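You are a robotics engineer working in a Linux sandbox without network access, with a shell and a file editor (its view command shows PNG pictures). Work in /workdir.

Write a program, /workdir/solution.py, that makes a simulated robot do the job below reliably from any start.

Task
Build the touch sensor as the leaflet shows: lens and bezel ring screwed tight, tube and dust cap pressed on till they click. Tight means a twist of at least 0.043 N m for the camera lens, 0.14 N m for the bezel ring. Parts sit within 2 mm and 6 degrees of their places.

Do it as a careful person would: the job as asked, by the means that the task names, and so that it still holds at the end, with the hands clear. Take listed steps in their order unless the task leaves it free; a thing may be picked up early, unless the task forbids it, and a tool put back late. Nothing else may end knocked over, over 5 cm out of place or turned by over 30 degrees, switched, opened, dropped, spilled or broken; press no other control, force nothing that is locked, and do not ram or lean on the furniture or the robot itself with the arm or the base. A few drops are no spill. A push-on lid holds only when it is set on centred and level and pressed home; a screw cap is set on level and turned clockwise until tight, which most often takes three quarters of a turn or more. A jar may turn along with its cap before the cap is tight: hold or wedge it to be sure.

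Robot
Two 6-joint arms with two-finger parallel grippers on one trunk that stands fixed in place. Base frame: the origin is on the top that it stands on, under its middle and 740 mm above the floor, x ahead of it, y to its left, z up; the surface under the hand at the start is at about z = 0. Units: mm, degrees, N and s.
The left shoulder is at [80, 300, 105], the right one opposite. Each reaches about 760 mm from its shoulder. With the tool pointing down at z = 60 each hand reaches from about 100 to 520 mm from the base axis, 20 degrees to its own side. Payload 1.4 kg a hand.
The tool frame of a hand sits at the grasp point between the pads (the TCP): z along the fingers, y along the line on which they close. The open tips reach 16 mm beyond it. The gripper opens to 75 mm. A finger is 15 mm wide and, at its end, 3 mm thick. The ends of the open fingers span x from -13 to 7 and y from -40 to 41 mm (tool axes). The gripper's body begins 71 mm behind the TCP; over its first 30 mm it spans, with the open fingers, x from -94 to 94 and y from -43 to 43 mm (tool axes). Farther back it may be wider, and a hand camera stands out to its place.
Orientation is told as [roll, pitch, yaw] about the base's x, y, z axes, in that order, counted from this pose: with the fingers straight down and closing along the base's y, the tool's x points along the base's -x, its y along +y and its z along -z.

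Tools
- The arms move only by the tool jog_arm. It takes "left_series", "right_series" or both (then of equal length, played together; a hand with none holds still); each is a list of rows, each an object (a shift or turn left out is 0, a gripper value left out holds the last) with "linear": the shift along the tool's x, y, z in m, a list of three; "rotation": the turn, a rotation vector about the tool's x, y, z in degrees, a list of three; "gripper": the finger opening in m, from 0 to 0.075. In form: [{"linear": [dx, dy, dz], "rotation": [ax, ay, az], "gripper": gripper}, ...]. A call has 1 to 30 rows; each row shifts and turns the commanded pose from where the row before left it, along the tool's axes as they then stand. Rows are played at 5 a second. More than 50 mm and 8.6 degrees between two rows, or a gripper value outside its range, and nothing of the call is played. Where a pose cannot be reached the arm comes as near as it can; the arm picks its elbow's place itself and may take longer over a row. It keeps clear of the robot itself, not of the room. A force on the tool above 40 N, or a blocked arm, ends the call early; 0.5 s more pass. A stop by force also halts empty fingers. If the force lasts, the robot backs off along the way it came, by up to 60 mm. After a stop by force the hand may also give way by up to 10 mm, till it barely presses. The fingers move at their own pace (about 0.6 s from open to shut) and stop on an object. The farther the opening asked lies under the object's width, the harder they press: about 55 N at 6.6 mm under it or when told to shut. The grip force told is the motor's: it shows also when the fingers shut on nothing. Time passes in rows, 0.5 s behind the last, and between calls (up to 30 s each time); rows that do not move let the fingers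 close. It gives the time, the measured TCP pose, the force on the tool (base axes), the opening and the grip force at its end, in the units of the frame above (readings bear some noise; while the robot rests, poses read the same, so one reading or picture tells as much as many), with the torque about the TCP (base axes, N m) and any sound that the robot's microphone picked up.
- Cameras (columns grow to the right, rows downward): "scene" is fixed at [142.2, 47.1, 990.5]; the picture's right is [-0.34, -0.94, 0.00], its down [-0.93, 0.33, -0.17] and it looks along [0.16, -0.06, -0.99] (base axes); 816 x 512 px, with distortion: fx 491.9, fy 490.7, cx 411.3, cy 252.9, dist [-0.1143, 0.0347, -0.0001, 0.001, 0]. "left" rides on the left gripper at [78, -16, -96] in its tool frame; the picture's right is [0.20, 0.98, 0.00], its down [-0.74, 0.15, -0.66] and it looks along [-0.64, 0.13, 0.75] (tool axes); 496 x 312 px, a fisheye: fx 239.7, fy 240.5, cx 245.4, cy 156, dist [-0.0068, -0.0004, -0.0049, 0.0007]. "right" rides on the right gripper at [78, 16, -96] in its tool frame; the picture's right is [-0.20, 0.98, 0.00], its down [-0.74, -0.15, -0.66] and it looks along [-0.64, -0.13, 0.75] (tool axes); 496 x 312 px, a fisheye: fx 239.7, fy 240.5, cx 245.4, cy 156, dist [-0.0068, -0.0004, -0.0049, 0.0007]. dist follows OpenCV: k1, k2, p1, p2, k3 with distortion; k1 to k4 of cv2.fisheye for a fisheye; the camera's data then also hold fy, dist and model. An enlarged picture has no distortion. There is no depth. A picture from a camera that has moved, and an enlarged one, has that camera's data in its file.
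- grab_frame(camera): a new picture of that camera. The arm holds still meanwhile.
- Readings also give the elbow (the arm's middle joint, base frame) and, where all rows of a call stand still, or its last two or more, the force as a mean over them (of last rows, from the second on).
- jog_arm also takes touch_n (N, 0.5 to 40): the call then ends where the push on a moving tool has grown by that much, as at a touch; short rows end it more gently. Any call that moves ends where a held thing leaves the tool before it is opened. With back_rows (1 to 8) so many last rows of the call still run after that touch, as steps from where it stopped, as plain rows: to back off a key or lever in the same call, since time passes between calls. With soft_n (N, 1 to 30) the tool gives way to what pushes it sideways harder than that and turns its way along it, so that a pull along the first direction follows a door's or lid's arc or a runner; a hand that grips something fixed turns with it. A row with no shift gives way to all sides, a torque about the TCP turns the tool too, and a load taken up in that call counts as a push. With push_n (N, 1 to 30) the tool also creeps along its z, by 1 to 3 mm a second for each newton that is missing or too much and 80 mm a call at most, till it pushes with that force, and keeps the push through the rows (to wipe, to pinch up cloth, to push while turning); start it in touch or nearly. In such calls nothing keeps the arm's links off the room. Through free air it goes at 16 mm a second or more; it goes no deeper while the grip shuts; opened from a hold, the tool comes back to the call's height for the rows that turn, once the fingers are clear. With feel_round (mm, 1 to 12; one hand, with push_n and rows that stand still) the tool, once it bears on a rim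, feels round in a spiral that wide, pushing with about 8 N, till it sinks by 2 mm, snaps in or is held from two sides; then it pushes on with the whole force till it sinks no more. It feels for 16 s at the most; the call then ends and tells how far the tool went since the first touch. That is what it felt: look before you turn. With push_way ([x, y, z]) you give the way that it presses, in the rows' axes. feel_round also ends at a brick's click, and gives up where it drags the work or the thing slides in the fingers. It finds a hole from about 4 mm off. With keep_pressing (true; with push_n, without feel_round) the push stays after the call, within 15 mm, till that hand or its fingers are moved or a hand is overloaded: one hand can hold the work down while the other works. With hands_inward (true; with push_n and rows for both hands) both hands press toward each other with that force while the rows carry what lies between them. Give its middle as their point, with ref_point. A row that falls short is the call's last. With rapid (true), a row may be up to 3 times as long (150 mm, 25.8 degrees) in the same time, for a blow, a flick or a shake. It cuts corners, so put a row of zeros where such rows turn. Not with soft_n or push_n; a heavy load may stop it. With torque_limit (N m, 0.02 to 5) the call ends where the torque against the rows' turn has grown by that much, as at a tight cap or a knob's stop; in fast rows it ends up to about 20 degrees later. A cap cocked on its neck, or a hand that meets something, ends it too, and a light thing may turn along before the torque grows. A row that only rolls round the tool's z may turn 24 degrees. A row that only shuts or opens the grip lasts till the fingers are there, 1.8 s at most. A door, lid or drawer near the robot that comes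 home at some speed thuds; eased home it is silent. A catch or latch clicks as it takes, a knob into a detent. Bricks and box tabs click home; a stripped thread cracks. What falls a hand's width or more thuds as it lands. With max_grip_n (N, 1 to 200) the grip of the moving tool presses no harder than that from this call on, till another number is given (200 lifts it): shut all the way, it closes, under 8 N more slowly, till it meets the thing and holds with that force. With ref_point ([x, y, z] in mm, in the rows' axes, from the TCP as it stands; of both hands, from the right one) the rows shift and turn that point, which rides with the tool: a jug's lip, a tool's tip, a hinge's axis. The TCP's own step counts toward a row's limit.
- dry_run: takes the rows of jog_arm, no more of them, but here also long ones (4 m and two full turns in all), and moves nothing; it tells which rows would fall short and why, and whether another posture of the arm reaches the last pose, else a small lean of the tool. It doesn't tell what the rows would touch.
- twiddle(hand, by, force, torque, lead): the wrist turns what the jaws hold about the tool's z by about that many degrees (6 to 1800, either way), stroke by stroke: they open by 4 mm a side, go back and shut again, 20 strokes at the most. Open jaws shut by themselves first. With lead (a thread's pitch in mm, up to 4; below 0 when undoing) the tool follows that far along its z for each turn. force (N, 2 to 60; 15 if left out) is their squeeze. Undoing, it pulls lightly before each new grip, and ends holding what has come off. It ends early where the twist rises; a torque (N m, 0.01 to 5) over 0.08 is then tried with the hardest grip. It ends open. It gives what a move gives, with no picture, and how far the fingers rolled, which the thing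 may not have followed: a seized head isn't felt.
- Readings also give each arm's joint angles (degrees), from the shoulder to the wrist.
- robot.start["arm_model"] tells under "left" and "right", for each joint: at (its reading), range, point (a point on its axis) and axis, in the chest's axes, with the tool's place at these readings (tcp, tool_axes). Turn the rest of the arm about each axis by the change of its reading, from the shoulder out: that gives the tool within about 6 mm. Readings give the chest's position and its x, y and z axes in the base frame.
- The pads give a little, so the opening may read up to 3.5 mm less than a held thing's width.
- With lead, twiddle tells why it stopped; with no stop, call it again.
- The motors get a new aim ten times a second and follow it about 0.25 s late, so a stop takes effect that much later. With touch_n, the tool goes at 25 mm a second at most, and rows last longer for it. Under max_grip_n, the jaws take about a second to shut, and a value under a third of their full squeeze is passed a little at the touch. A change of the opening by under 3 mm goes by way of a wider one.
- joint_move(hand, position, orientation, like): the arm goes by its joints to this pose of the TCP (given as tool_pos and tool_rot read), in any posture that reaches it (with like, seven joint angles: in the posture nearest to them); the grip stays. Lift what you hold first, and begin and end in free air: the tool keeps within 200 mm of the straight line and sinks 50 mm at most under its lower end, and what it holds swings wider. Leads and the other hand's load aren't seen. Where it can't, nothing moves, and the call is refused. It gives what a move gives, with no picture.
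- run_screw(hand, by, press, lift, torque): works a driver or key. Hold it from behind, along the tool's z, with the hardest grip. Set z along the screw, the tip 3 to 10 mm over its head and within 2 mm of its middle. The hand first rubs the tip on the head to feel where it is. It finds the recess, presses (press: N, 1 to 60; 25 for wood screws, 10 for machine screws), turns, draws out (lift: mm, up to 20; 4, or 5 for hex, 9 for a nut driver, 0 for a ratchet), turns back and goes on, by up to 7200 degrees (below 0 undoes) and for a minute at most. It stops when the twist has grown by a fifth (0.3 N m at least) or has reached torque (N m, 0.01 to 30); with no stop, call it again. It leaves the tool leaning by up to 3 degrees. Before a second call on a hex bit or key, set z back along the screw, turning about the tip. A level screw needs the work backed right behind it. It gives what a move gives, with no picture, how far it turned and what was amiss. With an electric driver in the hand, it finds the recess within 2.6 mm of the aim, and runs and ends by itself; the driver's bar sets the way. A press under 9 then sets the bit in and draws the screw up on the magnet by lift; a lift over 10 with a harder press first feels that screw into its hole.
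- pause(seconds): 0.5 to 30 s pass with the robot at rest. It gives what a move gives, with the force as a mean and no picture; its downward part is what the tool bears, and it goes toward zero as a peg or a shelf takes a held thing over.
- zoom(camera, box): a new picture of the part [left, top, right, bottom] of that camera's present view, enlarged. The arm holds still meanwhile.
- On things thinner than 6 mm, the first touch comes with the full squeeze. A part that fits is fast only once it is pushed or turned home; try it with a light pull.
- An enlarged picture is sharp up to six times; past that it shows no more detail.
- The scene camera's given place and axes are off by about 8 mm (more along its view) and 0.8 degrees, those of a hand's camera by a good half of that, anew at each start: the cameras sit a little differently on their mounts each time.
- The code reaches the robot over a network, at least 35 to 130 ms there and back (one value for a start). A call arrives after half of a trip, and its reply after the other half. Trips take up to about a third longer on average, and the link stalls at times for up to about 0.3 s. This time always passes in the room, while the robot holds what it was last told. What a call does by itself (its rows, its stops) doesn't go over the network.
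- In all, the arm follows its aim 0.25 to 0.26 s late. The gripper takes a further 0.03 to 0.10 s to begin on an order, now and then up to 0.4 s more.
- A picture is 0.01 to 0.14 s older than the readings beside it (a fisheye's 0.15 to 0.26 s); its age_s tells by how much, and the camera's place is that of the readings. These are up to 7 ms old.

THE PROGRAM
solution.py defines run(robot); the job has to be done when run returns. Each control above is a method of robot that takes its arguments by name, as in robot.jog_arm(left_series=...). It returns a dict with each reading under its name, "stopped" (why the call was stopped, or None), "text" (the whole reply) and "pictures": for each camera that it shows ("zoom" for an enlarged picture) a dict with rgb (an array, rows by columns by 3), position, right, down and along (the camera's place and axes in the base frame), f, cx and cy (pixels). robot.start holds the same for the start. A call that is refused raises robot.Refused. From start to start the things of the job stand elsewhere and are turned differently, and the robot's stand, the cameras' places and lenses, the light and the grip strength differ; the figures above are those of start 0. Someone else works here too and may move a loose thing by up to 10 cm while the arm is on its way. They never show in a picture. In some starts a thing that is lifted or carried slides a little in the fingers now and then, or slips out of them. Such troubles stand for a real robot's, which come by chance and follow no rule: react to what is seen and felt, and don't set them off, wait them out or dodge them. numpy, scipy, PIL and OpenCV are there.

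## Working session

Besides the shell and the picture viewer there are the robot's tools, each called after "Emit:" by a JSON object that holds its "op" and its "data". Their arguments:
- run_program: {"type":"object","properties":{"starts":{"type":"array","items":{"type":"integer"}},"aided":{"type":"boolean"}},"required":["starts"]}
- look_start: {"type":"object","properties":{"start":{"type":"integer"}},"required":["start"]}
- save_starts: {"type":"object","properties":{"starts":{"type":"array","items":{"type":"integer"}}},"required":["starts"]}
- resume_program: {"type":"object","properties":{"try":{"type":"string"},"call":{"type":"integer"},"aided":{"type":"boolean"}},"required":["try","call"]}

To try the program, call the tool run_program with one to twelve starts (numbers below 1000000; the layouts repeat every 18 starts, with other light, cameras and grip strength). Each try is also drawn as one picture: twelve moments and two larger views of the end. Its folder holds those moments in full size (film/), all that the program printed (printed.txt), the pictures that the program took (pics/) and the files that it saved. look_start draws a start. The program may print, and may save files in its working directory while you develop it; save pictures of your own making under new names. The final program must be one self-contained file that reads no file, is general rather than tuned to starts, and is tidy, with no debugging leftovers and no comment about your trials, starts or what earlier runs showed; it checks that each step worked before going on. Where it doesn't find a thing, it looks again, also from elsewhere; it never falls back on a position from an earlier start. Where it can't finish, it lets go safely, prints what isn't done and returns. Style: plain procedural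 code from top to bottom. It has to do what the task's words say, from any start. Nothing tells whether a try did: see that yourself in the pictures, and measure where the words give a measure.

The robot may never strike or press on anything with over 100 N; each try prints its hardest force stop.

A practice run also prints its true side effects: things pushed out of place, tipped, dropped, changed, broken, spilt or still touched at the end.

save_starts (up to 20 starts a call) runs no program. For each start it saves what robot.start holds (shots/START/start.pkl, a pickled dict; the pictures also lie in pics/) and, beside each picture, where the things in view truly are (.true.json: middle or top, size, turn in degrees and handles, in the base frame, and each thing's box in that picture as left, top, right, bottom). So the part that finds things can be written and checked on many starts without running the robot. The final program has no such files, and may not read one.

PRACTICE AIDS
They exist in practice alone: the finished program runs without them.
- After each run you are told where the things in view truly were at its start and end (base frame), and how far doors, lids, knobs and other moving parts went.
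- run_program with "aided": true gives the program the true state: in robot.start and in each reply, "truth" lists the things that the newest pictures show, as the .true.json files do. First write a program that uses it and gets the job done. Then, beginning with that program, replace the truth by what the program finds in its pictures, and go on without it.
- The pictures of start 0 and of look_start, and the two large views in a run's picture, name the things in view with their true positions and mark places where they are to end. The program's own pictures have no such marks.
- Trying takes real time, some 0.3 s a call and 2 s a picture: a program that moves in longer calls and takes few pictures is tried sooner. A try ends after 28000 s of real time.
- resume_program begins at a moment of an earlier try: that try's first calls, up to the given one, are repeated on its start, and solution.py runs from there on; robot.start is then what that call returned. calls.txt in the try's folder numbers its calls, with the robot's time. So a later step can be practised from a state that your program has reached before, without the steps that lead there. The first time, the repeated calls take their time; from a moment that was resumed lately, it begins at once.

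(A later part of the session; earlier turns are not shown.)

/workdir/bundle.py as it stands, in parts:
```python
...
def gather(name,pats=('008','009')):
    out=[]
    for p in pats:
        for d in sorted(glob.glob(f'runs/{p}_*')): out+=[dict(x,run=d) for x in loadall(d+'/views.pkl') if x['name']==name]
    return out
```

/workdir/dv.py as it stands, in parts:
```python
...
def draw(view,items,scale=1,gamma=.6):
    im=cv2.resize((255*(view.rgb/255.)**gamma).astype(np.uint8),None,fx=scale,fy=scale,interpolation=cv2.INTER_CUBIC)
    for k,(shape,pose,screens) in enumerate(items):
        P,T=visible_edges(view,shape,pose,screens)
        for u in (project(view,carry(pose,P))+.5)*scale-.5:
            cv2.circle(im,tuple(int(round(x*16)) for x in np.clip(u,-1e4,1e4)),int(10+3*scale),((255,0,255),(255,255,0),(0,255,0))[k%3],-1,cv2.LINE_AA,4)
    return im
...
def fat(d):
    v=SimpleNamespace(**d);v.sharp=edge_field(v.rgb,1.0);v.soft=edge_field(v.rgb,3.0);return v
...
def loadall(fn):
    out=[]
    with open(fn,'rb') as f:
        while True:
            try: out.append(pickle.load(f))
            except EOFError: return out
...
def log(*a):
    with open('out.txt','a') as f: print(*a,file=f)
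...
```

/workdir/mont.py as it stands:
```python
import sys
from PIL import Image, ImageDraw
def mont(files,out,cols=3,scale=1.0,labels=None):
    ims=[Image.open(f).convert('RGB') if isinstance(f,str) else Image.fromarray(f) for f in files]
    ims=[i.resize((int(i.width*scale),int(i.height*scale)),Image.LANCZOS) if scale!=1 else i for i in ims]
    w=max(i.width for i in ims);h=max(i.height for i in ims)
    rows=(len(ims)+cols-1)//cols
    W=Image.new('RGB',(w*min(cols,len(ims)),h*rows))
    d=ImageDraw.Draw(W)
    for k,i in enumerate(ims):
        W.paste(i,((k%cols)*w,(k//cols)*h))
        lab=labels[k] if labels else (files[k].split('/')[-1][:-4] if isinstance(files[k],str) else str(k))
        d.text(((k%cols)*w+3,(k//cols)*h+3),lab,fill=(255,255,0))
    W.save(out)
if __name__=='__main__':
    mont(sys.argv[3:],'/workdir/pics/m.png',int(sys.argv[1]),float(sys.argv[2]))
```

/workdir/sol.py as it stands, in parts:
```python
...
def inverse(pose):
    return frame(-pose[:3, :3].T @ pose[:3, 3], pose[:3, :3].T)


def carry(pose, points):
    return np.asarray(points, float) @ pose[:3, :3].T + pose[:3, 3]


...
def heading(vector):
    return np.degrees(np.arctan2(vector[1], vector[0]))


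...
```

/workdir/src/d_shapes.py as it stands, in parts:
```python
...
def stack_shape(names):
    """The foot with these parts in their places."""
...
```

```bash
cd /workdir; cat dv.py ex.py solution.py; cat runs/010_start4/out.txt
```

```text
"""development helpers round sol.py"""
import sys,pickle,time,os
sys.path.insert(0,'/workdir')
import sol
from sol import *
from dev import Rec,load
from mont import mont
np.set_printoptions(precision=2,suppress=True,linewidth=190)
cv2.setNumThreads(1)
TN={'foot':'sensor foot','board':'camera board','ring':'light ring','disc':'acrylic disc','dome':'gel dome','lens':'camera lens','tube':'sensor tube','bezel':'bezel ring','cap':'dust cap','holder':'lens holder'}
def startno(): return int(os.getcwd().split('start')[-1])
def truth(name,r=None):
    for t in (r or bot.reply).get('truth',()):
        if t['name']==TN[name]: return t
def true_pose(name,r=None):
    t=truth(name,r);return upright((*t['centre'][:2],t['foot_top_z'][0]),t['yaw'])
def draw(view,items,scale=1,gamma=.6):
    im=cv2.resize((255*(view.rgb/255.)**gamma).astype(np.uint8),None,fx=scale,fy=scale,interpolation=cv2.INTER_CUBIC)
    for k,(shape,pose,screens) in enumerate(items):
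        P,T=visible_edges(view,shape,pose,screens)
        for u in (project(view,carry(pose,P))+.5)*scale-.5:
            cv2.circle(im,tuple(int(round(x*16)) for x in np.clip(u,-1e4,1e4)),int(10+3*scale),((255,0,255),(255,255,0),(0,255,0))[k%3],-1,cv2.LINE_AA,4)
    return im
def slim(view): return {k:v for k,v in vars(view).items() if k not in('sharp','soft')}
def fat(d):
    v=SimpleNamespace(**d);v.sharp=edge_field(v.rgb,1.0);v.soft=edge_field(v.rgb,3.0);return v
def keep(tag,view,**k):
    with open('views.pkl','ab') as f: pickle.dump(dict(tag=tag,view=slim(view),t=bot.reply['t'],truth=bot.reply.get('truth'),**k),f)
def loadall(fn):
    out=[]
    with open(fn,'rb') as f:
        while True:
            try: out.append(pickle.load(f))
            except EOFError: return out
def notes(r=None):
    r=r or bot.reply
    return [l for l in r['text'].split('\n') if not l.startswith(('left_','right_','chest','t:'))]
def show(arm,tag=''):
    r=bot.reply;h=arm.hand
    print(tag,r['t'],tool_pose(arm)[:3,3],'F',r[h+'_wrist_force'],'T',r[h+'_torque'],'w',r[h+'_grip_width'],r[h+'_gripper_force'],notes(),flush=True)
class Light(Rec):
    def __getattr__(s,n):
        def call(**k):
            r=getattr(s.r,n)(**k)
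            pickle.dump((n,k,{a:b for a,b in r.items() if a!='pictures'},{h:bot.arms[h].aim.copy() for h in getattr(bot,'arms',{})}),s.f); s.f.flush()
            return r
        return call
def begin(robot):
    bot.robot=Light(robot);bot.reply=robot.start
    bot.arms={h:new_arm(h,robot.start) for h in HANDS}
def hop(arm,goal,z=125):
    """crude transit for experiments"""
    regain_step(arm)
    q0=joints(arm);a=true_chain(arm,q0)[0];path=[]
    def polar(T): 
        d=T[:3,3]-arm.base;az=heading(d);return np.array([np.hypot(*d[:2]),az,T[2,3],wrap(heading(T[:3,1])-90-az)])
    A,B=polar(a),polar(goal);A1=A.copy();B1=B.copy();A1[2]=max(z,A[2]);B1[2]=max(z,B[2])
    for P,Q in((A,A1),(A1,B1),(B1,B)):
        n=int(1.5*max(abs(P[0]-Q[0])/35,abs(P[1]-Q[1])/6,abs(P[2]-Q[2])/30,abs(P[3]-Q[3]+P[1]-Q[1])/8,abs(P[3]-Q[3])/8))+1
        for s in eased(n):
            r,az,zz,tw=P+(Q-P)*s;p=arm.base+r*along(az);p[2]=zz
            path.append(reachable(arm,hand_pose(p,az+tw)))
    q=solve(arm,goal)
    if allowed(arm,q): path.append(q)
    ok=play(arm,with_lead(q0,path),rest=2)
    if not ok: print('HOP FAILED',notes())
def log(*a):
    with open('out.txt','a') as f: print(*a,file=f)
def show(arm,tag=''):
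    r=bot.reply;h=arm.hand
    log(tag,r['t'],tool_pose(arm)[:3,3],'F',r[h+'_wrist_force'],'T',r[h+'_torque'],'w',r[h+'_grip_width'],r[h+'_gripper_force'],notes())
from dv import *
sol.SEAT=SEAT=dict(board=21.1,lens=29.6,tube=10.2,ring=53.3,disc=61.8,dome=69.8,bezel=49,cap=73)
ENTRY=dict(board=29.5,lens=36.5,tube=16.7,ring=58.2,disc=66.8,dome=75.8,bezel=66.8,cap=83)
GR=dict(board=(6,15.5),lens=(10.5,20),tube=(26,49),ring=(7,49),disc=(7.5,36),dome=(3,43),bezel=(11,57),cap=(7,56),foot=(11.5,43))
ORDER=['board','lens','tube','ring','disc','dome','bezel','cap']
def look(arm,name,exp,span,depth,tag,swing=3,screens=()):
    v=hand_view(arm,carry(exp,(0,0,HEIGHT[name]/2)),RADIUS[name]*1.1+HEIGHT[name]*.2+span)
    pose,ag=fit([v],SHAPES[name],exp,span,depth,swing,[v.fingers,*screens],yaws=(-3,3) if name in('foot','board') and span>10 else (0,))
    keep(tag,v,name=name,pose=pose,hand=arm.hand)
    log(tag,name,gap_between(exp,pose),round(ag,2))
    return v,pose
def setup():
    for h in HANDS:
        arm=bot.arms[h]
        hop(arm,hand_pose((260,300*arm.side,120),0));find_mount(arm);park(arm)
    for h in HANDS:
        arm=bot.arms[h]
        for i,(tw,z) in enumerate(((0,100),(-70,90),(70,90))):
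            c=true_pose('foot')[:3,3];az=heading(c-arm.base)
            hop(arm,hand_pose((c[0],c[1],z),az+tw),z=100)
            v,pose=look(arm,'foot',true_pose('foot'),28,20,f'cal{i}')
            note_sighting(arm,v,pose,f'foot{c[0]}',[1,1,1,.4,.4,.4])
        learn_errors(arm);park(arm)
def park(arm): hop(arm,hand_pose((200,420*arm.side,130),40*arm.side),z=135 if len(getattr(bot,'done',()))>2 else 110)
def pick(arm,name,twist=0,yaw0=None):
    tip,w=GR[name];pose=true_pose(name)
    while True:
        c=pose[:3,3];yaw=heading(c-arm.base)+twist if yaw0 is None else yaw0
        if name=='board': yaw+=wrap(heading(pose[:3,0])-yaw,180)
        set_fingers(arm,75)
        hop(arm,hand_pose((c[0],c[1],max(HEIGHT[name]+55,85)),yaw),z=135 if len(bot.done)>2 else 100)
        if apart(true_pose(name)[:3,3],c)<5: break
        pose=true_pose(name);log('moved')
    v,pose=look(arm,name,pose,28,15,'far')
    set_fingers(arm,min(75,w+22))
    def goal(z):
        y=yaw+wrap(heading(pose[:3,0])-yaw,180) if name=='board' else yaw
        return hand_pose((*pose[:2,3],pose[2,3]+z+16),y)
    glide(arm,goal(HEIGHT[name]+8),rest=2)
    if apart(true_pose(name)[:3,3],c)>5: log('moved late');return pick(arm,name,twist)
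    v,pose=look(arm,name,pose,8,6,'near')
    glide(arm,goal(tip+2),pace=10)
    v,pose=look(arm,name,pose,5,4,'at')
    settle(arm,goal(tip),(0,0,15),sideways=.8,tries=8)
    set_fingers(arm,0,200);show(arm,'closed')
    held=inverse(tool_pose(arm))@pose
    g=tool_pose(arm);glide(arm,nudged(g,np.array([0,0,25,0,0,0])),rest=2)
    v,pose=look(arm,name,tool_pose(arm)@held,4,4,'held',8);held=inverse(v.tool)@pose
    log('held',name,held[:3,3],turn_vector(held[:3,:3]@DOWN))
    return held
def both(arm,name,held,foot,span,tag):
    tool=tool_pose(arm);part=tool@held;top=max([HEIGHT['foot']]+[SEAT[n]+HEIGHT[n] for n in bot.done])
    v1=hand_view(arm,carry(part,(0,0,0)),RADIUS[name]+18+HEIGHT[name]*.3)
    p,a1=fit([v1],SHAPES[name],v1.tool@held,3,3,3,[v1.fingers,(stack_shape(bot.done),foot)],count=2);held=inverse(v1.tool)@p
    v2=hand_view(arm,carry(foot,(0,0,top*.4)),72+span)
    f,a2=fit([v2,v1],stack_shape(bot.done),foot,span,span,1.5,[v1.fingers,(SHAPES[name],p)],yaws=(-3,3) if span>10 else (0,))
    keep(tag+'1',v1,name=name,pose=p,foot=f,hand=arm.hand,done=list(bot.done));keep(tag+'2',v2,name=name,pose=p,foot=f,hand=arm.hand,done=list(bot.done))
    rel=inverse(f)@p;log(tag,name,'rel',rel[:3,3],turn_vector(rel[:3,:3]),'ag',round(a1,2),round(a2,2),'foot moved',gap_between(foot,f),'held',held[:3,3])
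    return held,f
def target(arm,name,held,foot,z,yaw):
    """tool pose that puts the part on the foot's axis"""
    if name=='board': return foot@frame((0,0,z))@inverse(held)
    g=foot@frame((0,0,z))@inverse(held);d=wrap(yaw-(heading(g[:3,1])-90))
    return foot@upright((0,0,z),d)@inverse(held)
def tstr(name):
    t=truth(name);f=truth('foot')
    return (np.array(t['centre'])-f['centre'])[:2],t['foot_top_z'],t['yaw'],t['tilt'],f['yaw'] if t and f else None
def place(arm,name,held,twist=0):
    foot=true_pose('foot');top=max([HEIGHT['foot']]+[SEAT[n]+HEIGHT[n] for n in bot.done]);yaw=heading(foot[:3,3]-arm.base)+twist
    g=target(arm,name,held,foot,top+18,yaw)
    hop(arm,g,z=max(105,g[2,3]))
    if apart(true_pose('foot')[:3,3],foot[:3,3])>5: log('foot moved');return place(arm,name,held,twist)
    held,foot=both(arm,name,held,foot,24,'high')
    tip=held[:3,3]
    stops={'tube':(53,38),'bezel':(83,)}.get(name,())
    for z in stops:
        g=target(arm,name,held,foot,z,yaw);glide(arm,g,pace=8);settle(arm,g,tip,.8,2,1)
        held,foot=both(arm,name,held,foot,4,'mid')
    z=ENTRY[name]+3.5
    glide(arm,target(arm,name,held,foot,z+2,yaw),pace=8)
    held,foot=both(arm,name,held,foot,4,'low')
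    for k in range(2):
        q=joints(arm);r=rates_at(true_chain(arm,q)[1],(tool_pose(arm)@held)[:3,3]-tool_pose(arm)[:3,3])[:,1]
        g=nudged(target(arm,name,held,foot,ENTRY[name]-.5,yaw),np.r_[r[:3]/r[2]*4,0,0,0])
        ok=settle(arm,g,held[:3,3]);log('settled',ok)
        if k==0: held,foot=both(arm,name,held,foot,2,'set')
    q=joints(arm);aim=q+SAG;aim[1]+=FRICTION[1]+6.5/abs(r[2])
    rel=lambda:(inverse(foot)@tool_pose(arm)@held)[:3,3]
    log('hover',rel())
    play(arm,[q+SAG,q+SAG+(0,FRICTION[1],0,0,0,0),(q+SAG+(0,FRICTION[1],0,0,0,0)+aim)/2,aim]);log('sunk',rel(),tstr(name),notes()[1:])
    seat=max(SEAT[name],ENTRY[name]-10) if name!='lens' else 33
    g=target(arm,name,held,foot,seat,yaw)
    for F in (2,6)+((10,14,18,22,26,30) if name in('tube','cap') else ()):
        ramp(arm,bearing(arm,g,(g@held)[:3,3],np.array([0,0,-F])),3);log('F',F,rel(),bot.reply[arm.hand+'_wrist_force'],tstr(name),notes()[1:])
    ramp(arm,bearing(arm,tool_pose(arm),(g@held)[:3,3],np.array([0,0,-3])),4)
    held,foot=both(arm,name,held,foot,3,'in')
    if name in('lens','bezel'):
        for k in range(4):
            ask('twiddle',hand=arm.hand,by=360,lead=1 if name=='lens' else 2,**(dict(torque=.06) if name=='lens' else dict(torque=.2,force=25)));show(arm,'twiddle');log(tstr(name),truth('foot'),rel())
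            if 'twist' in bot.reply['text'] and k>0: break
        lose_step(arm)
    else:
        ramp(arm,joints(arm)+SAG,2)
    set_fingers(arm,min(75,GR[name][1]+14))
    g=tool_pose(arm);glide(arm,nudged(g,np.array([0,0,HEIGHT[name]-GR[name][0]+10,0,0,0])),pace=10)
    set_fingers(arm,75)
    bot.done.append(name);top=SEAT[name]+HEIGHT[name]
    v=hand_view(arm,carry(foot,(0,0,top*.45)),78);keep('after2',v,name=name,foot=foot,hand=arm.hand,done=list(bot.done))
    v=hand_view(arm,carry(foot,(0,0,top-10)),38);keep('after1',v,name=name,foot=foot,hand=arm.hand,done=list(bot.done))
    log('DONE',name,tstr(name))
import sys; sys.path.insert(0,'/workdir')
from ex import *
def run(robot):
    begin(robot);bot.done=[];setup();last=None
    for name in ORDER:
        c=true_pose(name)[:3,3];f=true_pose('foot')
        arms=sorted(bot.arms.values(),key=lambda a:max(apart(c,a.base),apart(f[:3,3],a.base))+500*(apart(c,a.base)<175));arm=arms[0];yaw=None
        if name=='board':
            for k in range(2):
                f=true_pose('foot');by=heading(true_pose(name)[:3,0]);fy=heading(f[:3,0])
                cost,yaw=min((max(abs(wrap(by+o-heading(c-arm.base))),abs(wrap(fy+o-heading(f[:3,3]-arm.base)))),by+o) for o in (0,180))
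                log('board twist',cost)
                if cost<105: break
                a=min(bot.arms.values(),key=lambda a:apart(f[:3,3],a.base));pick(a,'foot',-40);g=tool_pose(a)
                glide(a,nudged(g,np.array([0,0,10,0,0,80])));glide(a,nudged(g,np.array([0,0,-14,0,0,80])),pace=5);set_fingers(a,70);park(a)
        if last is not None and last is not arm: park(last)
        last=arm;log('=====',name,arm.hand)
        held=pick(arm,name,0,yaw);place(arm,name,held)
    park(last)
cal0 foot [ 0.03 11.62 -0.04  0.47  3.99 -1.1 ] 0.58
cal1 foot [ 2.4  12.67 -3.79 -0.76  2.56 -1.29] 0.56
cal2 foot [-2.13 11.09  2.77  0.27  4.97 -1.37] 0.52
cal0 foot [-8.69 12.14  7.5   1.02  0.29  0.5 ] 0.58
cal1 foot [-2.95 11.58  6.23 -0.03 -0.09  0.03] 0.52
cal2 foot [-11.05  13.97   8.87   1.57   0.24   0.77] 0.56
board twist 110.733462666408
far foot [19.69  9.72  0.33  1.04  0.62  0.01] 0.56
near foot [ 1.03  0.33  1.44  1.18  0.14 -0.15] 0.6
at foot [-0.37 -1.51  0.13 -0.02  0.39 -0.11] 0.62
closed 115.0 [155.34  95.54  30.08] F [-2.8, 1.8, 4.2] T [-0.17, -0.29, -0.09] w 41.6 57.2 ["left joints allow a turn about the tool's z of: [80.0, -170.0]"]
held foot [-1.11 -0.35  0.   -0.04 -0.23  0.28] 0.65
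held foot [-1.97 -0.35 28.3 ] [  -1.03    1.92 -109.17]
board twist 44.60591788602602
===== board left
far board [4.99 7.45 0.62 0.38 1.53 0.2 ] 0.62
near board [-0.1   2.17 -0.72 -0.1  -0.04  0.37] 0.64
at board [ 1.   -0.71 -0.4  -0.02 -0.32  0.05] 0.59
closed 147.5 [375.78 294.57  21.94] F [-0.3, -1.1, 2.0] T [0.07, 0.02, 0.01] w 15.4 56.9 ["left joints allow a turn about the tool's z of: [160.0, -80.0]"]
held board [ 0.84 -1.23  0.21  0.07 -0.24  0.14] 0.52
held board [-0.93 -0.34 21.91] [  0.45   1.52 179.64]
high board rel [-11.47  16.95  51.24] [-0.96  0.35 -0.81] ag 0.53 0.57 foot moved [19.57  9.39 -0.1   0.94  0.9   0.77] held [-0.77 -0.34 21.65]
low board rel [ 0.48 -2.3  33.97] [-0.35  1.5   0.29] ag 0.58 0.57 foot moved [-0.68  0.38  1.05  1.09  0.   -0.37] held [-0.93 -0.3  21.91]
settled False
set board rel [-0.67 -3.73 32.74] [0.15 0.47 0.02] ag 0.59 0.57 foot moved [-0.95  0.75  0.82  0.19 -0.19 -0.23] held [-1.01 -0.33 22.03]
settled True
hover [-1.24 -0.8  33.33]
sunk [-1.86 -1.25 32.59] (array([ 1., -3.]), [30.0, 46.0], 78.0, 0, 78.0) []
F 2 [-2.32 -0.99 32.24] [0.5, -3.1, 11.1] (array([ 1., -3.]), [30.0, 46.0], 78.0, 1, 78.0) []
F 6 [-2.73 -0.6  31.87] [0.4, -1.3, 14.1] (array([ 1., -3.]), [30.0, 46.0], 78.0, 1, 78.0) []
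in board rel [-0.57 -2.45 32.59] [ 0.07  0.84 -0.09] ag 0.6 0.57 foot moved [ 0.49 -0.96 -0.14 -0.14  0.09  0.13] held [-0.97 -0.4  21.95]
DONE board (array([38., -6.]), [12.0, 28.0], 84.0, 180, 78.0)
===== lens left
far lens [15.35 12.32 -1.09  0.86 -0.06 -0.  ] 0.57
near lens [-0.59 -0.08  0.6   0.27  1.    0.04] 0.52
at lens [-0.13 -0.74  0.77 -0.32  0.88  0.06] 0.53
closed 208.6 [236.03 135.67  26.62] F [-1.8, -0.2, 0.2] T [0.03, 0.03, 0.03] w 18.1 56.9 ["left joints allow a turn about the tool's z of: [120.0, -130.0]"]
held lens [ 1.53  0.11  0.11 -0.64 -0.85  0.01] 0.62
held lens [-0.82 -0.35 26.15] [  -0.68    1.11 -141.71]
high lens rel [-13.38  16.4   56.13] [-1.78  0.65 -6.54] ag 0.68 0.4 foot moved [18.41  9.29  0.39  0.36  1.3  -0.06] held [-1.1  -0.31 26.53]
low lens rel [ 0.12 -1.17 41.39] [-0.51  0.74 -7.03] ag 0.7 0.38 foot moved [-0.67  1.43  1.48  0.86  0.28  0.52] held [-0.8  -0.32 26.19]
settled True
set lens rel [-0.22 -1.67 39.99] [-0.01  0.36 -6.92] ag 0.7 0.39 foot moved [-0.14  0.05  0.46  0.15 -0.03 -0.06] held [-0.83 -0.4  26.37]
settled True
hover [-1.04 -0.4  40.14]
sunk [ 0.19  0.36 34.66] (array([1., 1.]), [35.0, 56.0], 72.0, 2, 78.0) []
F 2 [ 0.08  0.42 31.47] [1.0, -1.6, -0.4] (array([1., 1.]), [32.0, 53.0], 72.0, 2, 78.0) []
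F 6 [-2.94 -0.75 29.42] [0.8, -1.1, 0.6] (array([ 2., -1.]), [30.0, 51.0], 72.0, 1, 78.0) []
in lens rel [-2.37 -3.13 29.02] [-0.2   0.38 -6.94] ag 0.7 0.4 foot moved [-0.49 -0.61  0.08 -0.01 -0.03 -0.12] held [-0.88 -0.33 26.4 ]
twiddle 259.4 [153.83  85.14  52.78] F [0.7, -1.6, -0.1] T [0.06, 0.02, -0.02] w 0.0 44.2 ['fingers rolled: 100.0', 'strokes: 2', 'stopped: the grip shut on nothing']
(array([144.,  72.]), [-3.0, 23.0], -128.0, 90, 78.0) {'name': 'sensor foot', 'centre': [137.0, 88.0, 15.0], 'size': [104.0, 84.0, 30.0], 'yaw': 78.0, 'tilt': 0, 'foot_top_z': [0.0, 30.0]} [-11.73  -2.8   24.3 ]
twiddle 261.6 [153.73  85.24  52.68] F [0.5, 0.4, 0.9] T [-0.02, 0.02, -0.02] w 0.0 44.1 ['fingers rolled: 0.0', 'strokes: 0', 'stopped: the jaws are shut, and hold nothing']
(array([144.,  72.]), [-3.0, 23.0], -128.0, 90, 78.0) {'name': 'sensor foot', 'centre': [137.0, 88.0, 15.0], 'size': [104.0, 84.0, 30.0], 'yaw': 78.0, 'tilt': 0, 'foot_top_z': [0.0, 30.0]} [-11.66  -2.69  24.2 ]
twiddle 263.7 [153.73  85.45  52.58] F [0.6, -0.7, 0.6] T [0.02, 0.02, 0.03] w 0.0 43.8 ['fingers rolled: 0.0', 'strokes: 0', 'stopped: the jaws are shut, and hold nothing']
(array([144.,  72.]), [-3.0, 23.0], -128.0, 90, 78.0) {'name': 'sensor foot', 'centre': [137.0, 88.0, 15.0], 'size': [104.0, 84.0, 30.0], 'yaw': 78.0, 'tilt': 0, 'foot_top_z': [0.0, 30.0]} [-11.46  -2.64  24.09]
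twiddle 265.8 [153.63  85.55  52.48] F [0.2, -1.7, 0.2] T [-0.02, 0.03, 0.01] w 0.0 44.1 ['fingers rolled: 0.0', 'strokes: 0', 'stopped: the jaws are shut, and hold nothing']
(array([144.,  72.]), [-3.0, 23.0], -128.0, 90, 78.0) {'name': 'sensor foot', 'centre': [137.0, 88.0, 15.0], 'size': [104.0, 84.0, 30.0], 'yaw': 78.0, 'tilt': 0, 'foot_top_z': [0.0, 30.0]} [-11.38  -2.53  23.99]
DONE lens (array([144.,  72.]), [-3.0, 23.0], -128.0, 90, 78.0)
===== tube left
far tube [ 6.27 13.28  3.33  0.72  1.32 -0.11] 0.51
near tube [ 0.63 -0.64 -1.2  -0.27  0.14  0.02] 0.45
at tube [ 0.93 -0.7  -1.71 -0.24  0.12 -0.09] 0.48
closed 286.9 [329.83 205.73  42.76] F [0.3, -0.3, 5.1] T [0.05, -0.01, -0.03] w 48.1 57.0 ["left joints allow a turn about the tool's z of: [120.0, -120.0]"]
held tube [ 0.22 -0.53  1.27 -0.06 -0.24 -0.03] 0.42
held tube [-0.09 -0.68 41.28] [ -0.18   1.3  -52.  ]
high tube rel [-13.76  15.29  65.07] [ -3.29  -0.11 -96.34] ag 0.46 0.45 foot moved [18.13 11.5   2.63  1.5   1.64  0.24] held [-1.01 -0.83 41.91]
mid tube rel [-0.64 -3.16 55.43] [  2.79   0.38 -96.48] ag 0.45 0.57 foot moved [ 0.72  0.18 -2.49 -2.27 -1.69  0.27] held [-0.99 -0.85 41.88]
mid tube rel [ 3.35 -2.71 39.87] [  0.92   0.2  -96.18] ag 0.47 0.43 foot moved [-0.67 -2.5  -0.65 -0.44 -0.81 -0.34] held [-1.02 -0.75 41.94]
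low tube rel [ 2.64 -1.5  22.78] [  1.16   0.78 -96.58] ag 0.49 0.39 foot moved [ 0.55 -1.18  0.18 -0.38 -0.68  0.27] held [-0.92 -0.86 41.83]
settled False
set tube rel [ 1.07 -1.38 22.15] [  1.95  -0.09 -96.6 ] ag 0.46 0.42 foot moved [ 0.13  0.01 -0.3  -0.82 -0.47 -0.09] held [-0.85 -0.9  41.83]
settled False
hover [-0.41 -0.72 22.7 ]
sunk [-0.34 -0.48 22.85] (array([ 1., -1.]), [17.0, 69.0], -15.0, 3, 78.0) []
F 2 [-0.39 -0.33 22.77] [0.4, -1.7, 11.3] (array([1., 0.]), [17.0, 70.0], -15.0, 4, 78.0) []
F 6 [-0.14 -0.68 22.42] [0.3, -1.0, 13.8] (array([1., 0.]), [17.0, 70.0], -15.0, 4, 78.0) []
F 10 [ 1.13  2.2  16.21] [0.1, -0.3, 13.3] (array([-2.,  2.]), [11.0, 63.0], -15.0, 3, 78.0) []
F 14 [ 1.09  2.4  16.02] [0.6, -1.7, 16.8] (array([-2.,  2.]), [11.0, 63.0], -15.0, 3, 78.0) []
F 18 [-0.67  1.68 13.89] [2.8, 1.4, 18.1] (array([-1.,  0.]), [12.0, 60.0], -15.0, 0, 78.0) ['heard: snap']
F 22 [-0.54  2.03 13.61] [1.7, -0.3, 23.2] (array([-1.,  0.]), [12.0, 60.0], -15.0, 0, 78.0) []
F 26 [ 1.3   2.84 11.94] [1.4, 0.8, 27.0] (array([-1.,  0.]), [12.0, 60.0], -15.0, 0, 78.0) []
F 30 [ 2.03  3.75 10.75] [2.2, 1.2, 29.6] (array([-1.,  0.]), [12.0, 60.0], -15.0, 0, 78.0) []
in tube rel [ 2.14  1.71 16.96] [  1.44   1.54 -97.03] ag 0.39 0.35 foot moved [ 0.5  -0.32 -0.16 -0.24 -0.74  0.3 ] held [ 1.18 -1.56 39.8 ]
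DONE tube (array([0., 0.]), [12.0, 60.0], -15.0, 0, 78.0)
===== ring left
far ring [ 9.32 11.29  1.06  0.37  1.47  0.  ] 0.65
near ring [ 0.91 -0.19 -0.1   0.16  0.59 -0.01] 0.61
at ring [ 0.1  -0.43  0.29  0.02  0.24  0.01] 0.59
closed 364.1 [226.17 217.    24.54] F [0.1, 0.0, 3.9] T [-0.05, 0.04, 0.01] w 47.8 57.4 ["left joints allow a turn about the tool's z of: [120.0, -130.0]"]
held ring [-0.57 -0.32  0.38  0.07  0.08 -0.01] 0.46
held ring [ 0.83 -0.51 23.02] [ 2.06  1.48 73.03]
high ring rel [ 85.71 -49.52  78.77] [  0.26  -1.31 166.51] ag 0.07 0.47 foot moved [10.64 12.61  3.15  0.89  1.07  0.39] held [ 1.07 -2.39 22.9 ]
low ring rel [11.87  5.89 60.82] [ -1.02  -0.55 140.  ] ag 0.2 0.41 foot moved [ 5.05 -1.82 -0.99 -0.34  0.09 -0.44] held [ 1.17  0.15 24.86]
settled False
set ring rel [ 5.81  3.38 58.28] [  0.44   1.64 138.41] ag 0.18 0.42 foot moved [ 0.82 -0.14 -0.36  1.23  0.45  0.39] held [ 2.45 -0.47 25.8 ]
settled False
hover [ 3.28  1.73 59.14]
sunk [ 7.17  2.41 54.61] (array([ 99., 110.]), [0.0, 14.0], -115.0, 0, 78.0) []
F 2 [ 5.39  1.63 50.96] [0.1, -2.2, 0.7] (array([ 99., 110.]), [0.0, 14.0], -115.0, 0, 78.0) []
F 6 [ 2.95 -0.21 48.79] [0.9, -1.7, 1.2] (array([ 99., 110.]), [0.0, 14.0], -115.0, 0, 78.0) []
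in ring rel [ 4.39  2.31 45.13] [ -1.66  -1.51 138.9 ] ag 0.2 0.41 foot moved [ 1.32  0.64  0.97 -0.73 -0.14  0.18] held [ 1.5  -2.11 25.61]
DONE ring (array([96., 97.]), [0.0, 14.0], -115.0, 0, 68.0)
===== disc left
far disc [21.98  8.22 -0.98 -0.77 -0.03 -0.04] 0.61
near disc [ 1.36  0.05  1.22  0.32  0.39 -0.01] 0.58
at disc [-0.27 -0.01  0.64  0.17  0.3  -0.01] 0.62
closed 437.0 [159.22 -44.67  24.  ] F [-1.1, 1.5, 0.6] T [0.04, 0.0, -0.02] w 34.5 57.1 ["left joints allow a turn about the tool's z of: [110.0, -120.0]"]
held disc [ 1.69  0.38  0.59  0.1  -0.76 -0.  ] 0.52
held disc [ 0.53 -0.12 22.47] [  0.01   0.07 -23.85]
high disc rel [-18.52  13.76  85.48] [   0.65   -1.64 -112.94] ag 0.63 0.31 foot moved [19.41 10.69  2.06 -1.01  0.78  0.4 ] held [ 0.63 -0.1  22.38]
low disc rel [ 0.55 -4.17 75.13] [  -0.05    0.51 -112.19] ag 0.64 0.35 foot moved [-2.55  0.38 -0.51 -0.44 -0.47 -0.51] held [ 0.5  -0.24 22.6 ]
settled True
set disc rel [ 1.69 -1.84 70.98] [   0.06    0.21 -112.07] ag 0.64 0.39 foot moved [-0.42 -0.46 -0.52  0.14 -0.27 -0.21] held [ 0.57 -0.18 22.52]
settled True
hover [-0.68 -0.41 70.75]
sunk [ 0.15  0.38 64.2 ] (array([-1.,  4.]), [64.0, 79.0], -44.0, 0, 68.0) []
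F 2 [-0.55 -0.13 60.87] [1.0, -1.6, 0.5] (array([-1.,  3.]), [61.0, 76.0], -44.0, 1, 68.0) []
F 6 [-2.15 -1.9  57.86] [0.0, -2.3, 0.2] (array([0., 1.]), [58.0, 73.0], -44.0, 2, 68.0) []
in disc rel [-0.52 -2.17 58.06] [   0.57    0.53 -111.95] ag 0.69 0.39 foot moved [ 0.75 -0.36 -0.   -0.14 -0.17 -0.02] held [ 0.9  -0.28 22.13]
DONE disc (array([-3., -2.]), [27.0, 47.0], -51.0, 6, 68.0)
===== dome right
far dome [-6.64 -3.86 -9.39 -0.52 -0.2  -0.  ] 0.73
near dome [-1.49 -1.12  0.92 -0.1   0.06  0.02] 0.67
at dome [-0.67  0.79 -0.01 -0.1  -0.13  0.01] 0.65
closed 496.6 [ 243.16 -284.68   10.95] F [2.4, -0.6, 0.1] T [-0.01, -0.02, -0.02] w 41.8 57.1 ["right joints allow a turn about the tool's z of: [120.0, -130.0]"]
held dome [-0.49  0.45  1.1  -0.99 -0.09 -0.01] 0.67
held dome [ 0.4  -0.2  18.74] [  0.58  -2.24 141.75]
high dome rel [ 0.61 -8.98 91.95] [   3.89   -2.53 -132.66] ag 0.67 0.43 foot moved [-7.51  5.24  1.09  0.53 -0.51  1.41] held [ 0.37 -0.27 18.91]
```

```bash
cd /workdir; ls runs/010_start4 runs/010_start4/film | head -40; cat mont.py bundle.py; python3 - <<'E'
from dv import *
L=loadall('runs/010_start4/views.pkl')
print([(i,d['tag'],d.get('name')) for i,d in enumerate(L)])
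E
```

```text
runs/010_start4:
calls.txt
film
film.png
log.pkl
out.txt
pics
printed.txt
solution.py
views.pkl

runs/010_start4/film:
00_0s.png
01_24s.png
02_54s.png
03_77s.png
04_110s.png
05_140s.png
06_174s.png
07_218s.png
08_294s.png
09_344s.png
10_424s.png
11_505s.png
import sys
from PIL import Image, ImageDraw
def mont(files,out,cols=3,scale=1.0,labels=None):
    ims=[Image.open(f).convert('RGB') if isinstance(f,str) else Image.fromarray(f) for f in files]
    ims=[i.resize((int(i.width*scale),int(i.height*scale)),Image.LANCZOS) if scale!=1 else i for i in ims]
    w=max(i.width for i in ims);h=max(i.height for i in ims)
    rows=(len(ims)+cols-1)//cols
    W=Image.new('RGB',(w*min(cols,len(ims)),h*rows))
    d=ImageDraw.Draw(W)
    for k,i in enumerate(ims):
        W.paste(i,((k%cols)*w,(k//cols)*h))
        lab=labels[k] if labels else (files[k].split('/')[-1][:-4] if isinstance(files[k],str) else str(k))
        d.text(((k%cols)*w+3,(k//cols)*h+3),lab,fill=(255,255,0))
    W.save(out)
if __name__=='__main__':
    mont(sys.argv[3:],'/workdir/pics/m.png',int(sys.argv[1]),float(sys.argv[2]))
from dv import *
import glob
def bundle(items,make,dims,free,reaches=(6,4,3,2,2,2),sig=1.0,quiet=False):
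    """items: dicts with view, pose, screens, exp, doubt"""
    dims=dict(dims);d0=dict(dims);n=len(free)
    for reach in reaches:
        H=np.eye(n)/sig**2;b=-np.array([dims[k]-d0[k] for k in free])/sig**2;keep=[];sh=make(dims)
        for it in items:
            v=fat(it['view']);pose,it['ag']=refine([v],sh,it['pose'],it['exp'],it['doubt'],it['screens'],(reach,reach));it['pose']=pose
            eye=carry(inverse(pose),v.pose[:3,3]);P,T=outline(sh,eye,1.2);S=set(map(tuple,visible_edges(v,sh,pose,it['screens'])[0]));ok=np.array([tuple(p) in S for p in P]);D=[]
            for k in free:
                for e in (1e-4,-1e-4):
                    P2=outline(make(dict(dims,**{k:dims[k]+e})),eye,1.2)[0]
                    if len(P2)==len(P):break
                D.append(((P2-P)/e)[ok]@pose[:3,:3].T if len(P2)==len(P) else 0*P[ok])
            W=carry(pose,P[ok]);off,w,nn=match_edges(v,W,T[ok]@pose[:3,:3].T,reach);Jm=pixel_rates(v,W,nn,pose[:3,3])
            Jd=np.stack([(Jm[:,:3]*d).sum(1) for d in D],1)
            ww=w/(1+(off/(0.3*reach))**2)**2/reach**2
            A=Jm.T@(Jm*ww[:,None])+np.diag(1/np.array(it['doubt'],float)**2);B=Jm.T@(Jd*ww[:,None])
            H+=Jd.T@(Jd*ww[:,None])-B.T@np.linalg.solve(A,B);b+=Jd.T@(ww*off)-B.T@np.linalg.solve(A,Jm.T@(ww*off));keep.append((A,B))
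        d=np.linalg.solve(H,b)
        for k,x in zip(free,d):dims[k]+=x
        for it,(A,B) in zip(items,keep): it['pose']=nudged(it['pose'],-np.linalg.solve(A,B@d))
    if not quiet: print({k:round(float(dims[k]),2) for k in dims},'ag',np.mean([it['ag'] for it in items]).round(3))
    return dims
def rzmap(items,solid,rmax,zmax,step=.125):
    rs=np.arange(2,rmax,step);zs=np.arange(-2,zmax,step);acc=np.zeros((len(zs),len(rs)));cnt=acc.copy()
    a=np.linspace(0,2*np.pi,36,endpoint=False)
    P=np.stack(np.broadcast_arrays(rs[None,:,None]*np.cos(a),rs[None,:,None]*np.sin(a),zs[:,None,None]),-1).astype(np.float32);T=np.c_[-np.sin(a),np.cos(a),0*a]
    for it in items:
        v=fat(it['view']);px,n=pixels_and_normals(v,carry(it['pose'],P),T@it['pose'][:3,:3].T)
        ok=in_picture(v,px);acc+=(saturate(edge_strength(v.sharp,px,n))*ok).sum(-1);cnt+=ok.sum(-1)
    m=acc/np.maximum(cnt,1);m=np.clip((m-np.percentile(m,20))/(m.max()-np.percentile(m,20)),0,1)
    im=cv2.applyColorMap((255*m[::-1]).astype(np.uint8),cv2.COLORMAP_INFERNO)[...,::-1];k=12*step
    im=cv2.resize(im,None,fx=k,fy=k,interpolation=cv2.INTER_CUBIC).copy()
    for r in range(5,int(rmax),5): x=int((r-2)*12);cv2.line(im,(x,0),(x,6),(0,255,255));cv2.putText(im,str(r),(x-6,18),0,.35,(0,255,255))
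    for z in range(0,int(zmax),5): y=int((zs[-1]-z)*12);cv2.line(im,(0,y),(6,y),(0,255,255));cv2.putText(im,str(z),(8,y+4),0,.35,(0,255,255))
    pk=np.argwhere((m==cv2.dilate(m,np.ones((7,7))))&(m>.3));pk=sorted(pk,key=lambda p:-m[tuple(p)])[:14]
    print('   peaks',[(round(float(rs[j]),1),round(float(zs[i]),1),round(float(m[i,j]),2)) for i,j in pk])
    return im
def gather(name,pats=('008','009')):
    out=[]
    for p in pats:
        for d in sorted(glob.glob(f'runs/{p}_*')): out+=[dict(x,run=d) for x in loadall(d+'/views.pkl') if x['name']==name]
    return out
[(0, 'cal0', 'foot'), (1, 'cal1', 'foot'), (2, 'cal2', 'foot'), (3, 'cal0', 'foot'), (4, 'cal1', 'foot'), (5, 'cal2', 'foot'), (6, 'far', 'foot'), (7, 'near', 'foot'), (8, 'at', 'foot'), (9, 'held', 'foot'), (10, 'far', 'board'), (11, 'near', 'board'), (12, 'at', 'board'), (13, 'held', 'board'), (14, 'high1', 'board'), (15, 'high2', 'board'), (16, 'low1', 'board'), (17, 'low2', 'board'), (18, 'set1', 'board'), (19, 'set2', 'board'), (20, 'in1', 'board'), (21, 'in2', 'board'), (22, 'after2', 'board'), (23, 'after1', 'board'), (24, 'far', 'lens'), (25, 'near', 'lens'), (26, 'at', 'lens'), (27, 'held', 'lens'), (28, 'high1', 'lens'), (29, 'high2', 'lens'), (30, 'low1', 'lens'), (31, 'low2', 'lens'), (32, 'set1', 'lens'), (33, 'set2', 'lens'), (34, 'in1', 'lens'), (35, 'in2', 'lens'), (36, 'after2', 'lens'), (37, 'after1', 'lens'), (38, 'far', 'tube'), (39, 'near', 'tube'), (40, 'at', 'tube'), (41, 'held', 'tube'), (42, 'high1', 'tube'), (43, 'high2', 'tube'), (44, 'mid1', 'tube'), (45, 'mid2', 'tube'), (46, 'mid1', 'tube'), (47, 'mid2', 'tube'), (48, 'low1', 'tube'), (49, 'low2', 'tube'), (50, 'set1', 'tube'), (51, 'set2', 'tube'), (52, 'in1', 'tube'), (53, 'in2', 'tube'), (54, 'after2', 'tube'), (55, 'after1',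 'tube'), (56, 'far', 'ring'), (57, 'near', 'ring'), (58, 'at', 'ring'), (59, 'held', 'ring'), (60, 'high1', 'ring'), (61, 'high2', 'ring'), (62, 'low1', 'ring'), (63, 'low2', 'ring'), (64, 'set1', 'ring'), (65, 'set2', 'ring'), (66, 'in1', 'ring'), (67, 'in2', 'ring'), (68, 'after2', 'ring'), (69, 'after1', 'ring'), (70, 'far', 'disc'), (71, 'near', 'disc'), (72, 'at', 'disc'), (73, 'held', 'disc'), (74, 'high1', 'disc'), (75, 'high2', 'disc'), (76, 'low1', 'disc'), (77, 'low2', 'disc'), (78, 'set1', 'disc'), (79, 'set2', 'disc'), (80, 'in1', 'disc'), (81, 'in2', 'disc'), (82, 'after2', 'disc'), (83, 'after1', 'disc'), (84, 'far', 'dome'), (85, 'near', 'dome'), (86, 'at', 'dome'), (87, 'held', 'dome'), (88, 'high1', 'dome'), (89, 'high2', 'dome')]
```

```bash
cd /workdir; cat > v6.py <<'E'
import sys
from ex import *
L=loadall(sys.argv[1]+'/views.pkl');ims=[];lab=[]
for i in map(int,sys.argv[4:]):
    d=L[i];v=fat(d['view']);items=[]
    if 'pose' in d: items.append((SHAPES[d['name']],d['pose'],[v.fingers]))
    if 'foot' in d: items.append((stack_shape(d['done']),d['foot'],[v.fingers]+([(SHAPES[d['name']],d['pose'])] if 'pose' in d else [])))
    ims.append(draw(v,items if sys.argv[3]=='1' else [],1));lab.append(f"{i} {d['tag']} {d['name']}")
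mont(ims,'pics/m.png',int(sys.argv[2]),1,lab)
E
python3 v6.py runs/010_start4 3 1 16 20 21 22 52 54
```

```text
(no output)
```

View /workdir/pics/m.png

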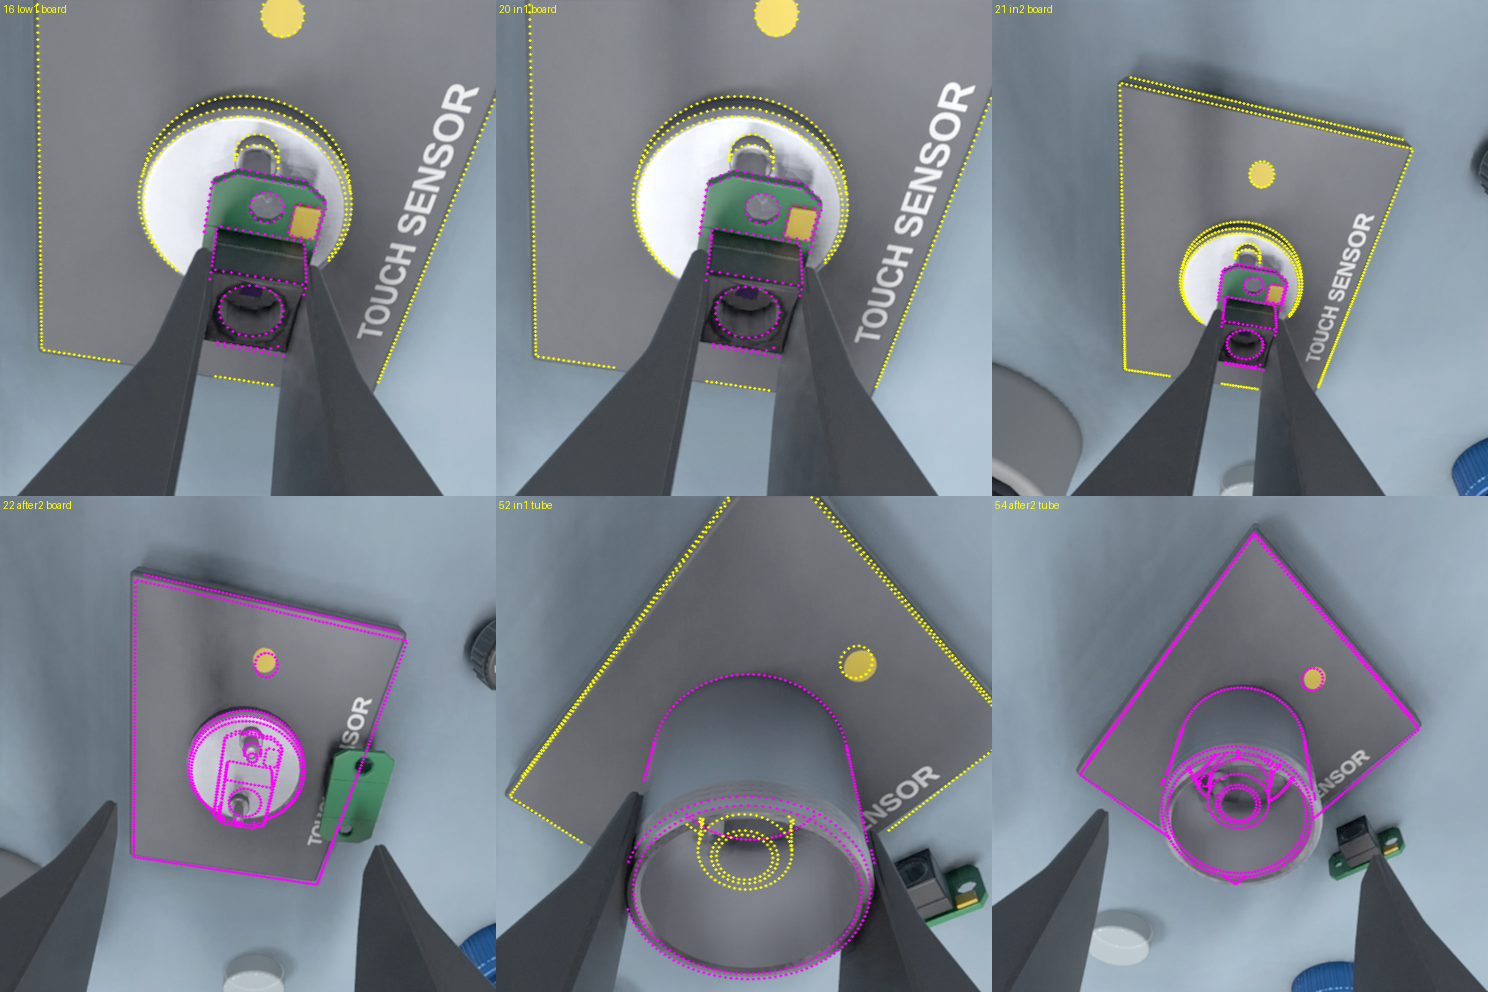

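```bash
cd /workdir; cat models.py | cut -c1-260; python3 - <<'E'
from bundle import *
I=gather('foot')
for i,d in enumerate(I):
    v=d['view'];e=carry(inverse(d['pose']),v['pose'][:3,3]);print(i,d['run'][5:],d['tag'],round(np.linalg.norm(e)),round(np.degrees(np.arctan2(e[2],np.hypot(*e[:2])))),round(heading(e)),round(v['f']),end=' | ')
import glob
for f in sorted(glob.glob('runs/*/log.pkl')):
    try:
        L=loadall(f)
    except Exception as e: continue
    ev=[(x[2]['t'],x[2]['stopped'][:30]) for x in L if len(x)>2 and isinstance(x[2],dict) and x[2].get('stopped') and 'held' in x[2]['stopped']]
    if ev: print(f,ev)
E
```

```text
from dv import *
D={};M={}
D['lens']=dict(r=10,zb=7.5,zt=18.6,rc=8.8,ro=6.8,ri=5.8,top=20,rs=5.1,r0=4.1)
M['lens']=lambda d:lathe([(d['r'],d['zb']),(d['r'],d['zt']),(d['ro'],d['top']),(d['ri'],d['top']),(d['r0'],0)],[(d['r'],8.5,18),(d['rs'],1.5,7)],[(0,d['r'],d['zb'],d['zt']),(0,d['ro'],8,20),(0,d['rs'],1,8),(0,d['r0'],0,8)])
D['ring']=dict(r=24.4,top=14,zf=5,rc=19.5,rr=18.3,zr=9,rb=13.8,zb=8,rs=21.2,r0=20,z0=0)
M['ring']=lambda d:lathe([(d['r'],d['top']),(d['r'],d['zf']),(d['rc'],d['top']),(d['rb'],d['zb']),(d['rb'],d['z0']),(d['r0'],d['z0'])],[(d['r'],6,13)],[(d['rc'],d['r'],d['zf'],d['top']),(18.4,20,5,13),(d['rb'],d['r0'],0,d['zb']),(15,21,1.2,9)])
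D['disc']=dict(r=18,zt=13,zb=1)
M['disc']=lambda d:lathe([(d['r'],d['zt']),(d['r'],d['zb'])],[(d['r'],2,12)],[(0,d['r'],d['zb'],d['zt'])])
D['dome']=dict(r=21.5,z0=0,zt=9.3,rc=20.6,top=10,rd=16)
M['dome']=lambda d:lathe([(d['r'],d['z0']),(d['r'],d['zt']),(d['rd'],d['top'])],[(d['r'],1,9)],[(0,d['r'],d['z0'],d['zt']),(0,15.3,0,13),(0,13,0,16),(0,10,0,19)])
D['tube']=dict(r=24,z0=0,rt=24.5,zt=40,ro=23.3,ri=21.5,top=48,rb=21.5)
M['tube']=lambda d:lathe([(d['r'],d['z0']),(d['ro'],d['top']),(d['ri'],d['top']),(d['rb'],d['z0'])],[(d['r'],1,39),(d['rt'],41,46)],[(max(d['ri'],d['rb']),d['ro'],0,48),(22,d['r'],0,47)])
D['bezel']=dict(r=28.3,z0=.5,zs=23,rn=25,zn=24,rt=24,top=34,rb=16.5,zc=33)
M['bezel']=lambda d:lathe([(d['r'],d['z0']),(d['r'],d['zs']),(d['rn'],d['zn']),(d['rt'],d['top']),(d['rb'],d['top'])],[(d['r'],1,22),(d['rn'],25,32)],[(25,d['r'],d['z0'],d['zs']),(22,d['rn'],20,33),(d['rb'],d['rt'],31,34)])
D['cap']=dict(r=28,z0=0,zt=19.5,rt=26.5,top=21)
M['cap']=lambda d:lathe([(d['r'],d['z0']),(d['r'],d['zt']),(d['rt'],d['top'])],[(d['r'],1,19)],[(0,d['r'],d['z0'],d['zt']),(0,d['rt'],2,21)])
def patch(x0,x1,y0,y1,z):
    c=[(x0,y0,z),(x1,y0,z),(x1,y1,z),(x0,y1,z)];return [(c[i-1],c[i]) for i in range(4)]
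D['board']=dict(hx=18,hy=10,cx=14.3,cy=6.2,t=2.4,s=8,top=16,r1=3,r2=2.3,px=13.1,ro=6.7,ri=5.4,zi=14.7,a0=10,a1=15,b0=-9,b1=-4.6,pz=2.8,c0=-15,c1=-10,d0=5,d1=8.8,cz=3.6,z0=0)
M['board']=lambda d:dict(
        lines=[((d['cx'],s*d['hy'],z),(-d['cx'],s*d['hy'],z)) for s in (1,-1) for z in (0,d['t'])]
        +[((s*d['hx'],d['cy'],z),(s*d['hx'],-d['cy'],z)) for s in (1,-1) for z in (0,d['t'])]
        +[((s*d['hx'],t*d['cy'],z),(s*d['cx'],t*d['hy'],z)) for s in (1,-1) for t in (1,-1) for z in (0,d['t'])]
        +rectangle(d['s'],d['s'],d['top'])+rectangle(d['s'],d['s'],d['t'])+[((s*d['s'],t*d['s'],4),(s*d['s'],t*d['s'],15)) for s in (1,-1) for t in (1,-1)]
        +patch(d['a0'],d['a1'],d['b0'],d['b1'],d['pz'])+patch(d['c0'],d['c1'],d['d0'],d['d1'],d['cz']),
        rings=[(d['r1'],d['t'],d['px']),(d['r2'],d['t'],-d['px']),(d['ri'],d['zi'],0)],
        boxes=[(d['hx'],d['cy'],0,d['t']),(d['cx'],d['hy'],0,d['t']),(16.2,8.1,0,d['t']),(d['s'],d['s'],0,d['zi']-.3)],tubes=[(7,8,0,d['top'],0)])
0 008_start12 cal0 213 69 83 394 | 1 008_start12 cal1 199 70 -4 364 | 2 008_start12 cal2 199 62 161 364 | 3 008_start12 cal0 203 68 -146 381 | 4 008_start12 cal1 189 67 131 349 | 5 008_start12 cal2 188 64 -68 351 | 6 008_start6 cal0 209 68 24 385 | 7 008_start6 cal1 194 66 -58 353 | 8 008_start6 cal2 194 65 107 356 | 9 008_start6 cal0 219 67 129 398 | 10 008_start6 cal1 196 67 43 369 | 11 008_start6 cal2 208 61 -157 367 | 12 008_start8 cal0 208 68 130 379 | 13 008_start8 cal1 198 69 44 354 | 14 008_start8 cal2 195 64 -155 356 | 15 008_start8 cal0 204 68 -117 379 | 16 008_start8 cal1 196 65 166 352 | 17 008_start8 cal2 194 70 -35 347 | 18 008_start9 cal0 215 67 74 398 | 19 008_start9 cal1 212 70 -13 375 | 20 008_start9 cal2 204 64 151 373 | 21 008_start9 cal0 201 65 159 365 | 22 008_start9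 cal1 179 68 72 340 | 23 008_start9 cal2 192 61 -131 337 | 24 009_start12 cal0 212 68 82 383 | 25 009_start12 cal1 198 69 -7 354 | 26 009_start12 cal2 200 62 159 354 | 27 009_start12 cal3 185 64 84 332 | 28 009_start12 cal0 202 68 -145 369 | 29 009_start12 cal1 190 66 131 342 | 30 009_start12 cal2 188 64 -68 342 | 31 009_start12 cal3 179 64 -148 323 | 32 009_start6 cal0 205 67 26 373 | 33 009_start6 cal1 195 66 -58 344 | 34 009_start6 cal2 192 64 107 344 | 35 009_start6 cal3 184 65 26 327 | 36 009_start6 cal0 219 66 129 389 | 37 009_start6 cal1 195 67 44 358 | 38 009_start6 cal2 208 61 -156 356 | 39 009_start6 cal3 200 64 129 349 | 40 009_start8 cal0 189 86 -4 331 | 41 009_start8 cal1 209 58 0 199 | 42 009_start8 cal2 200 62 -101 214 | 43 009_start8 cal3 165 86 29 281 | 44 009_start8 cal0 203 68 -105 369 | 45 009_start8 cal1 189 63 175 332 | 46 009_start8 cal2 191 68 -18 333 | 47 009_start8 cal3 183 65 -109 328 | 48 009_start8 far 194 68 -114 347 | 49 009_start8 near 162 62 -110 345 | 50 009_start8 at 141 58 -107 306 | 51 009_start8 shut 141 58 -106 312 | 52 009_start8 held 141 58 -106 312 | runs/009_start6/log.pkl [(273.1, 'stopped in row 21 (left hand):')]
runs/009_start8/log.pkl [(220.2, 'stopped in row 30 (right hand)')]
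runs/010_start4/log.pkl [(368.5, 'stopped in row 9 (left hand): ')]
```

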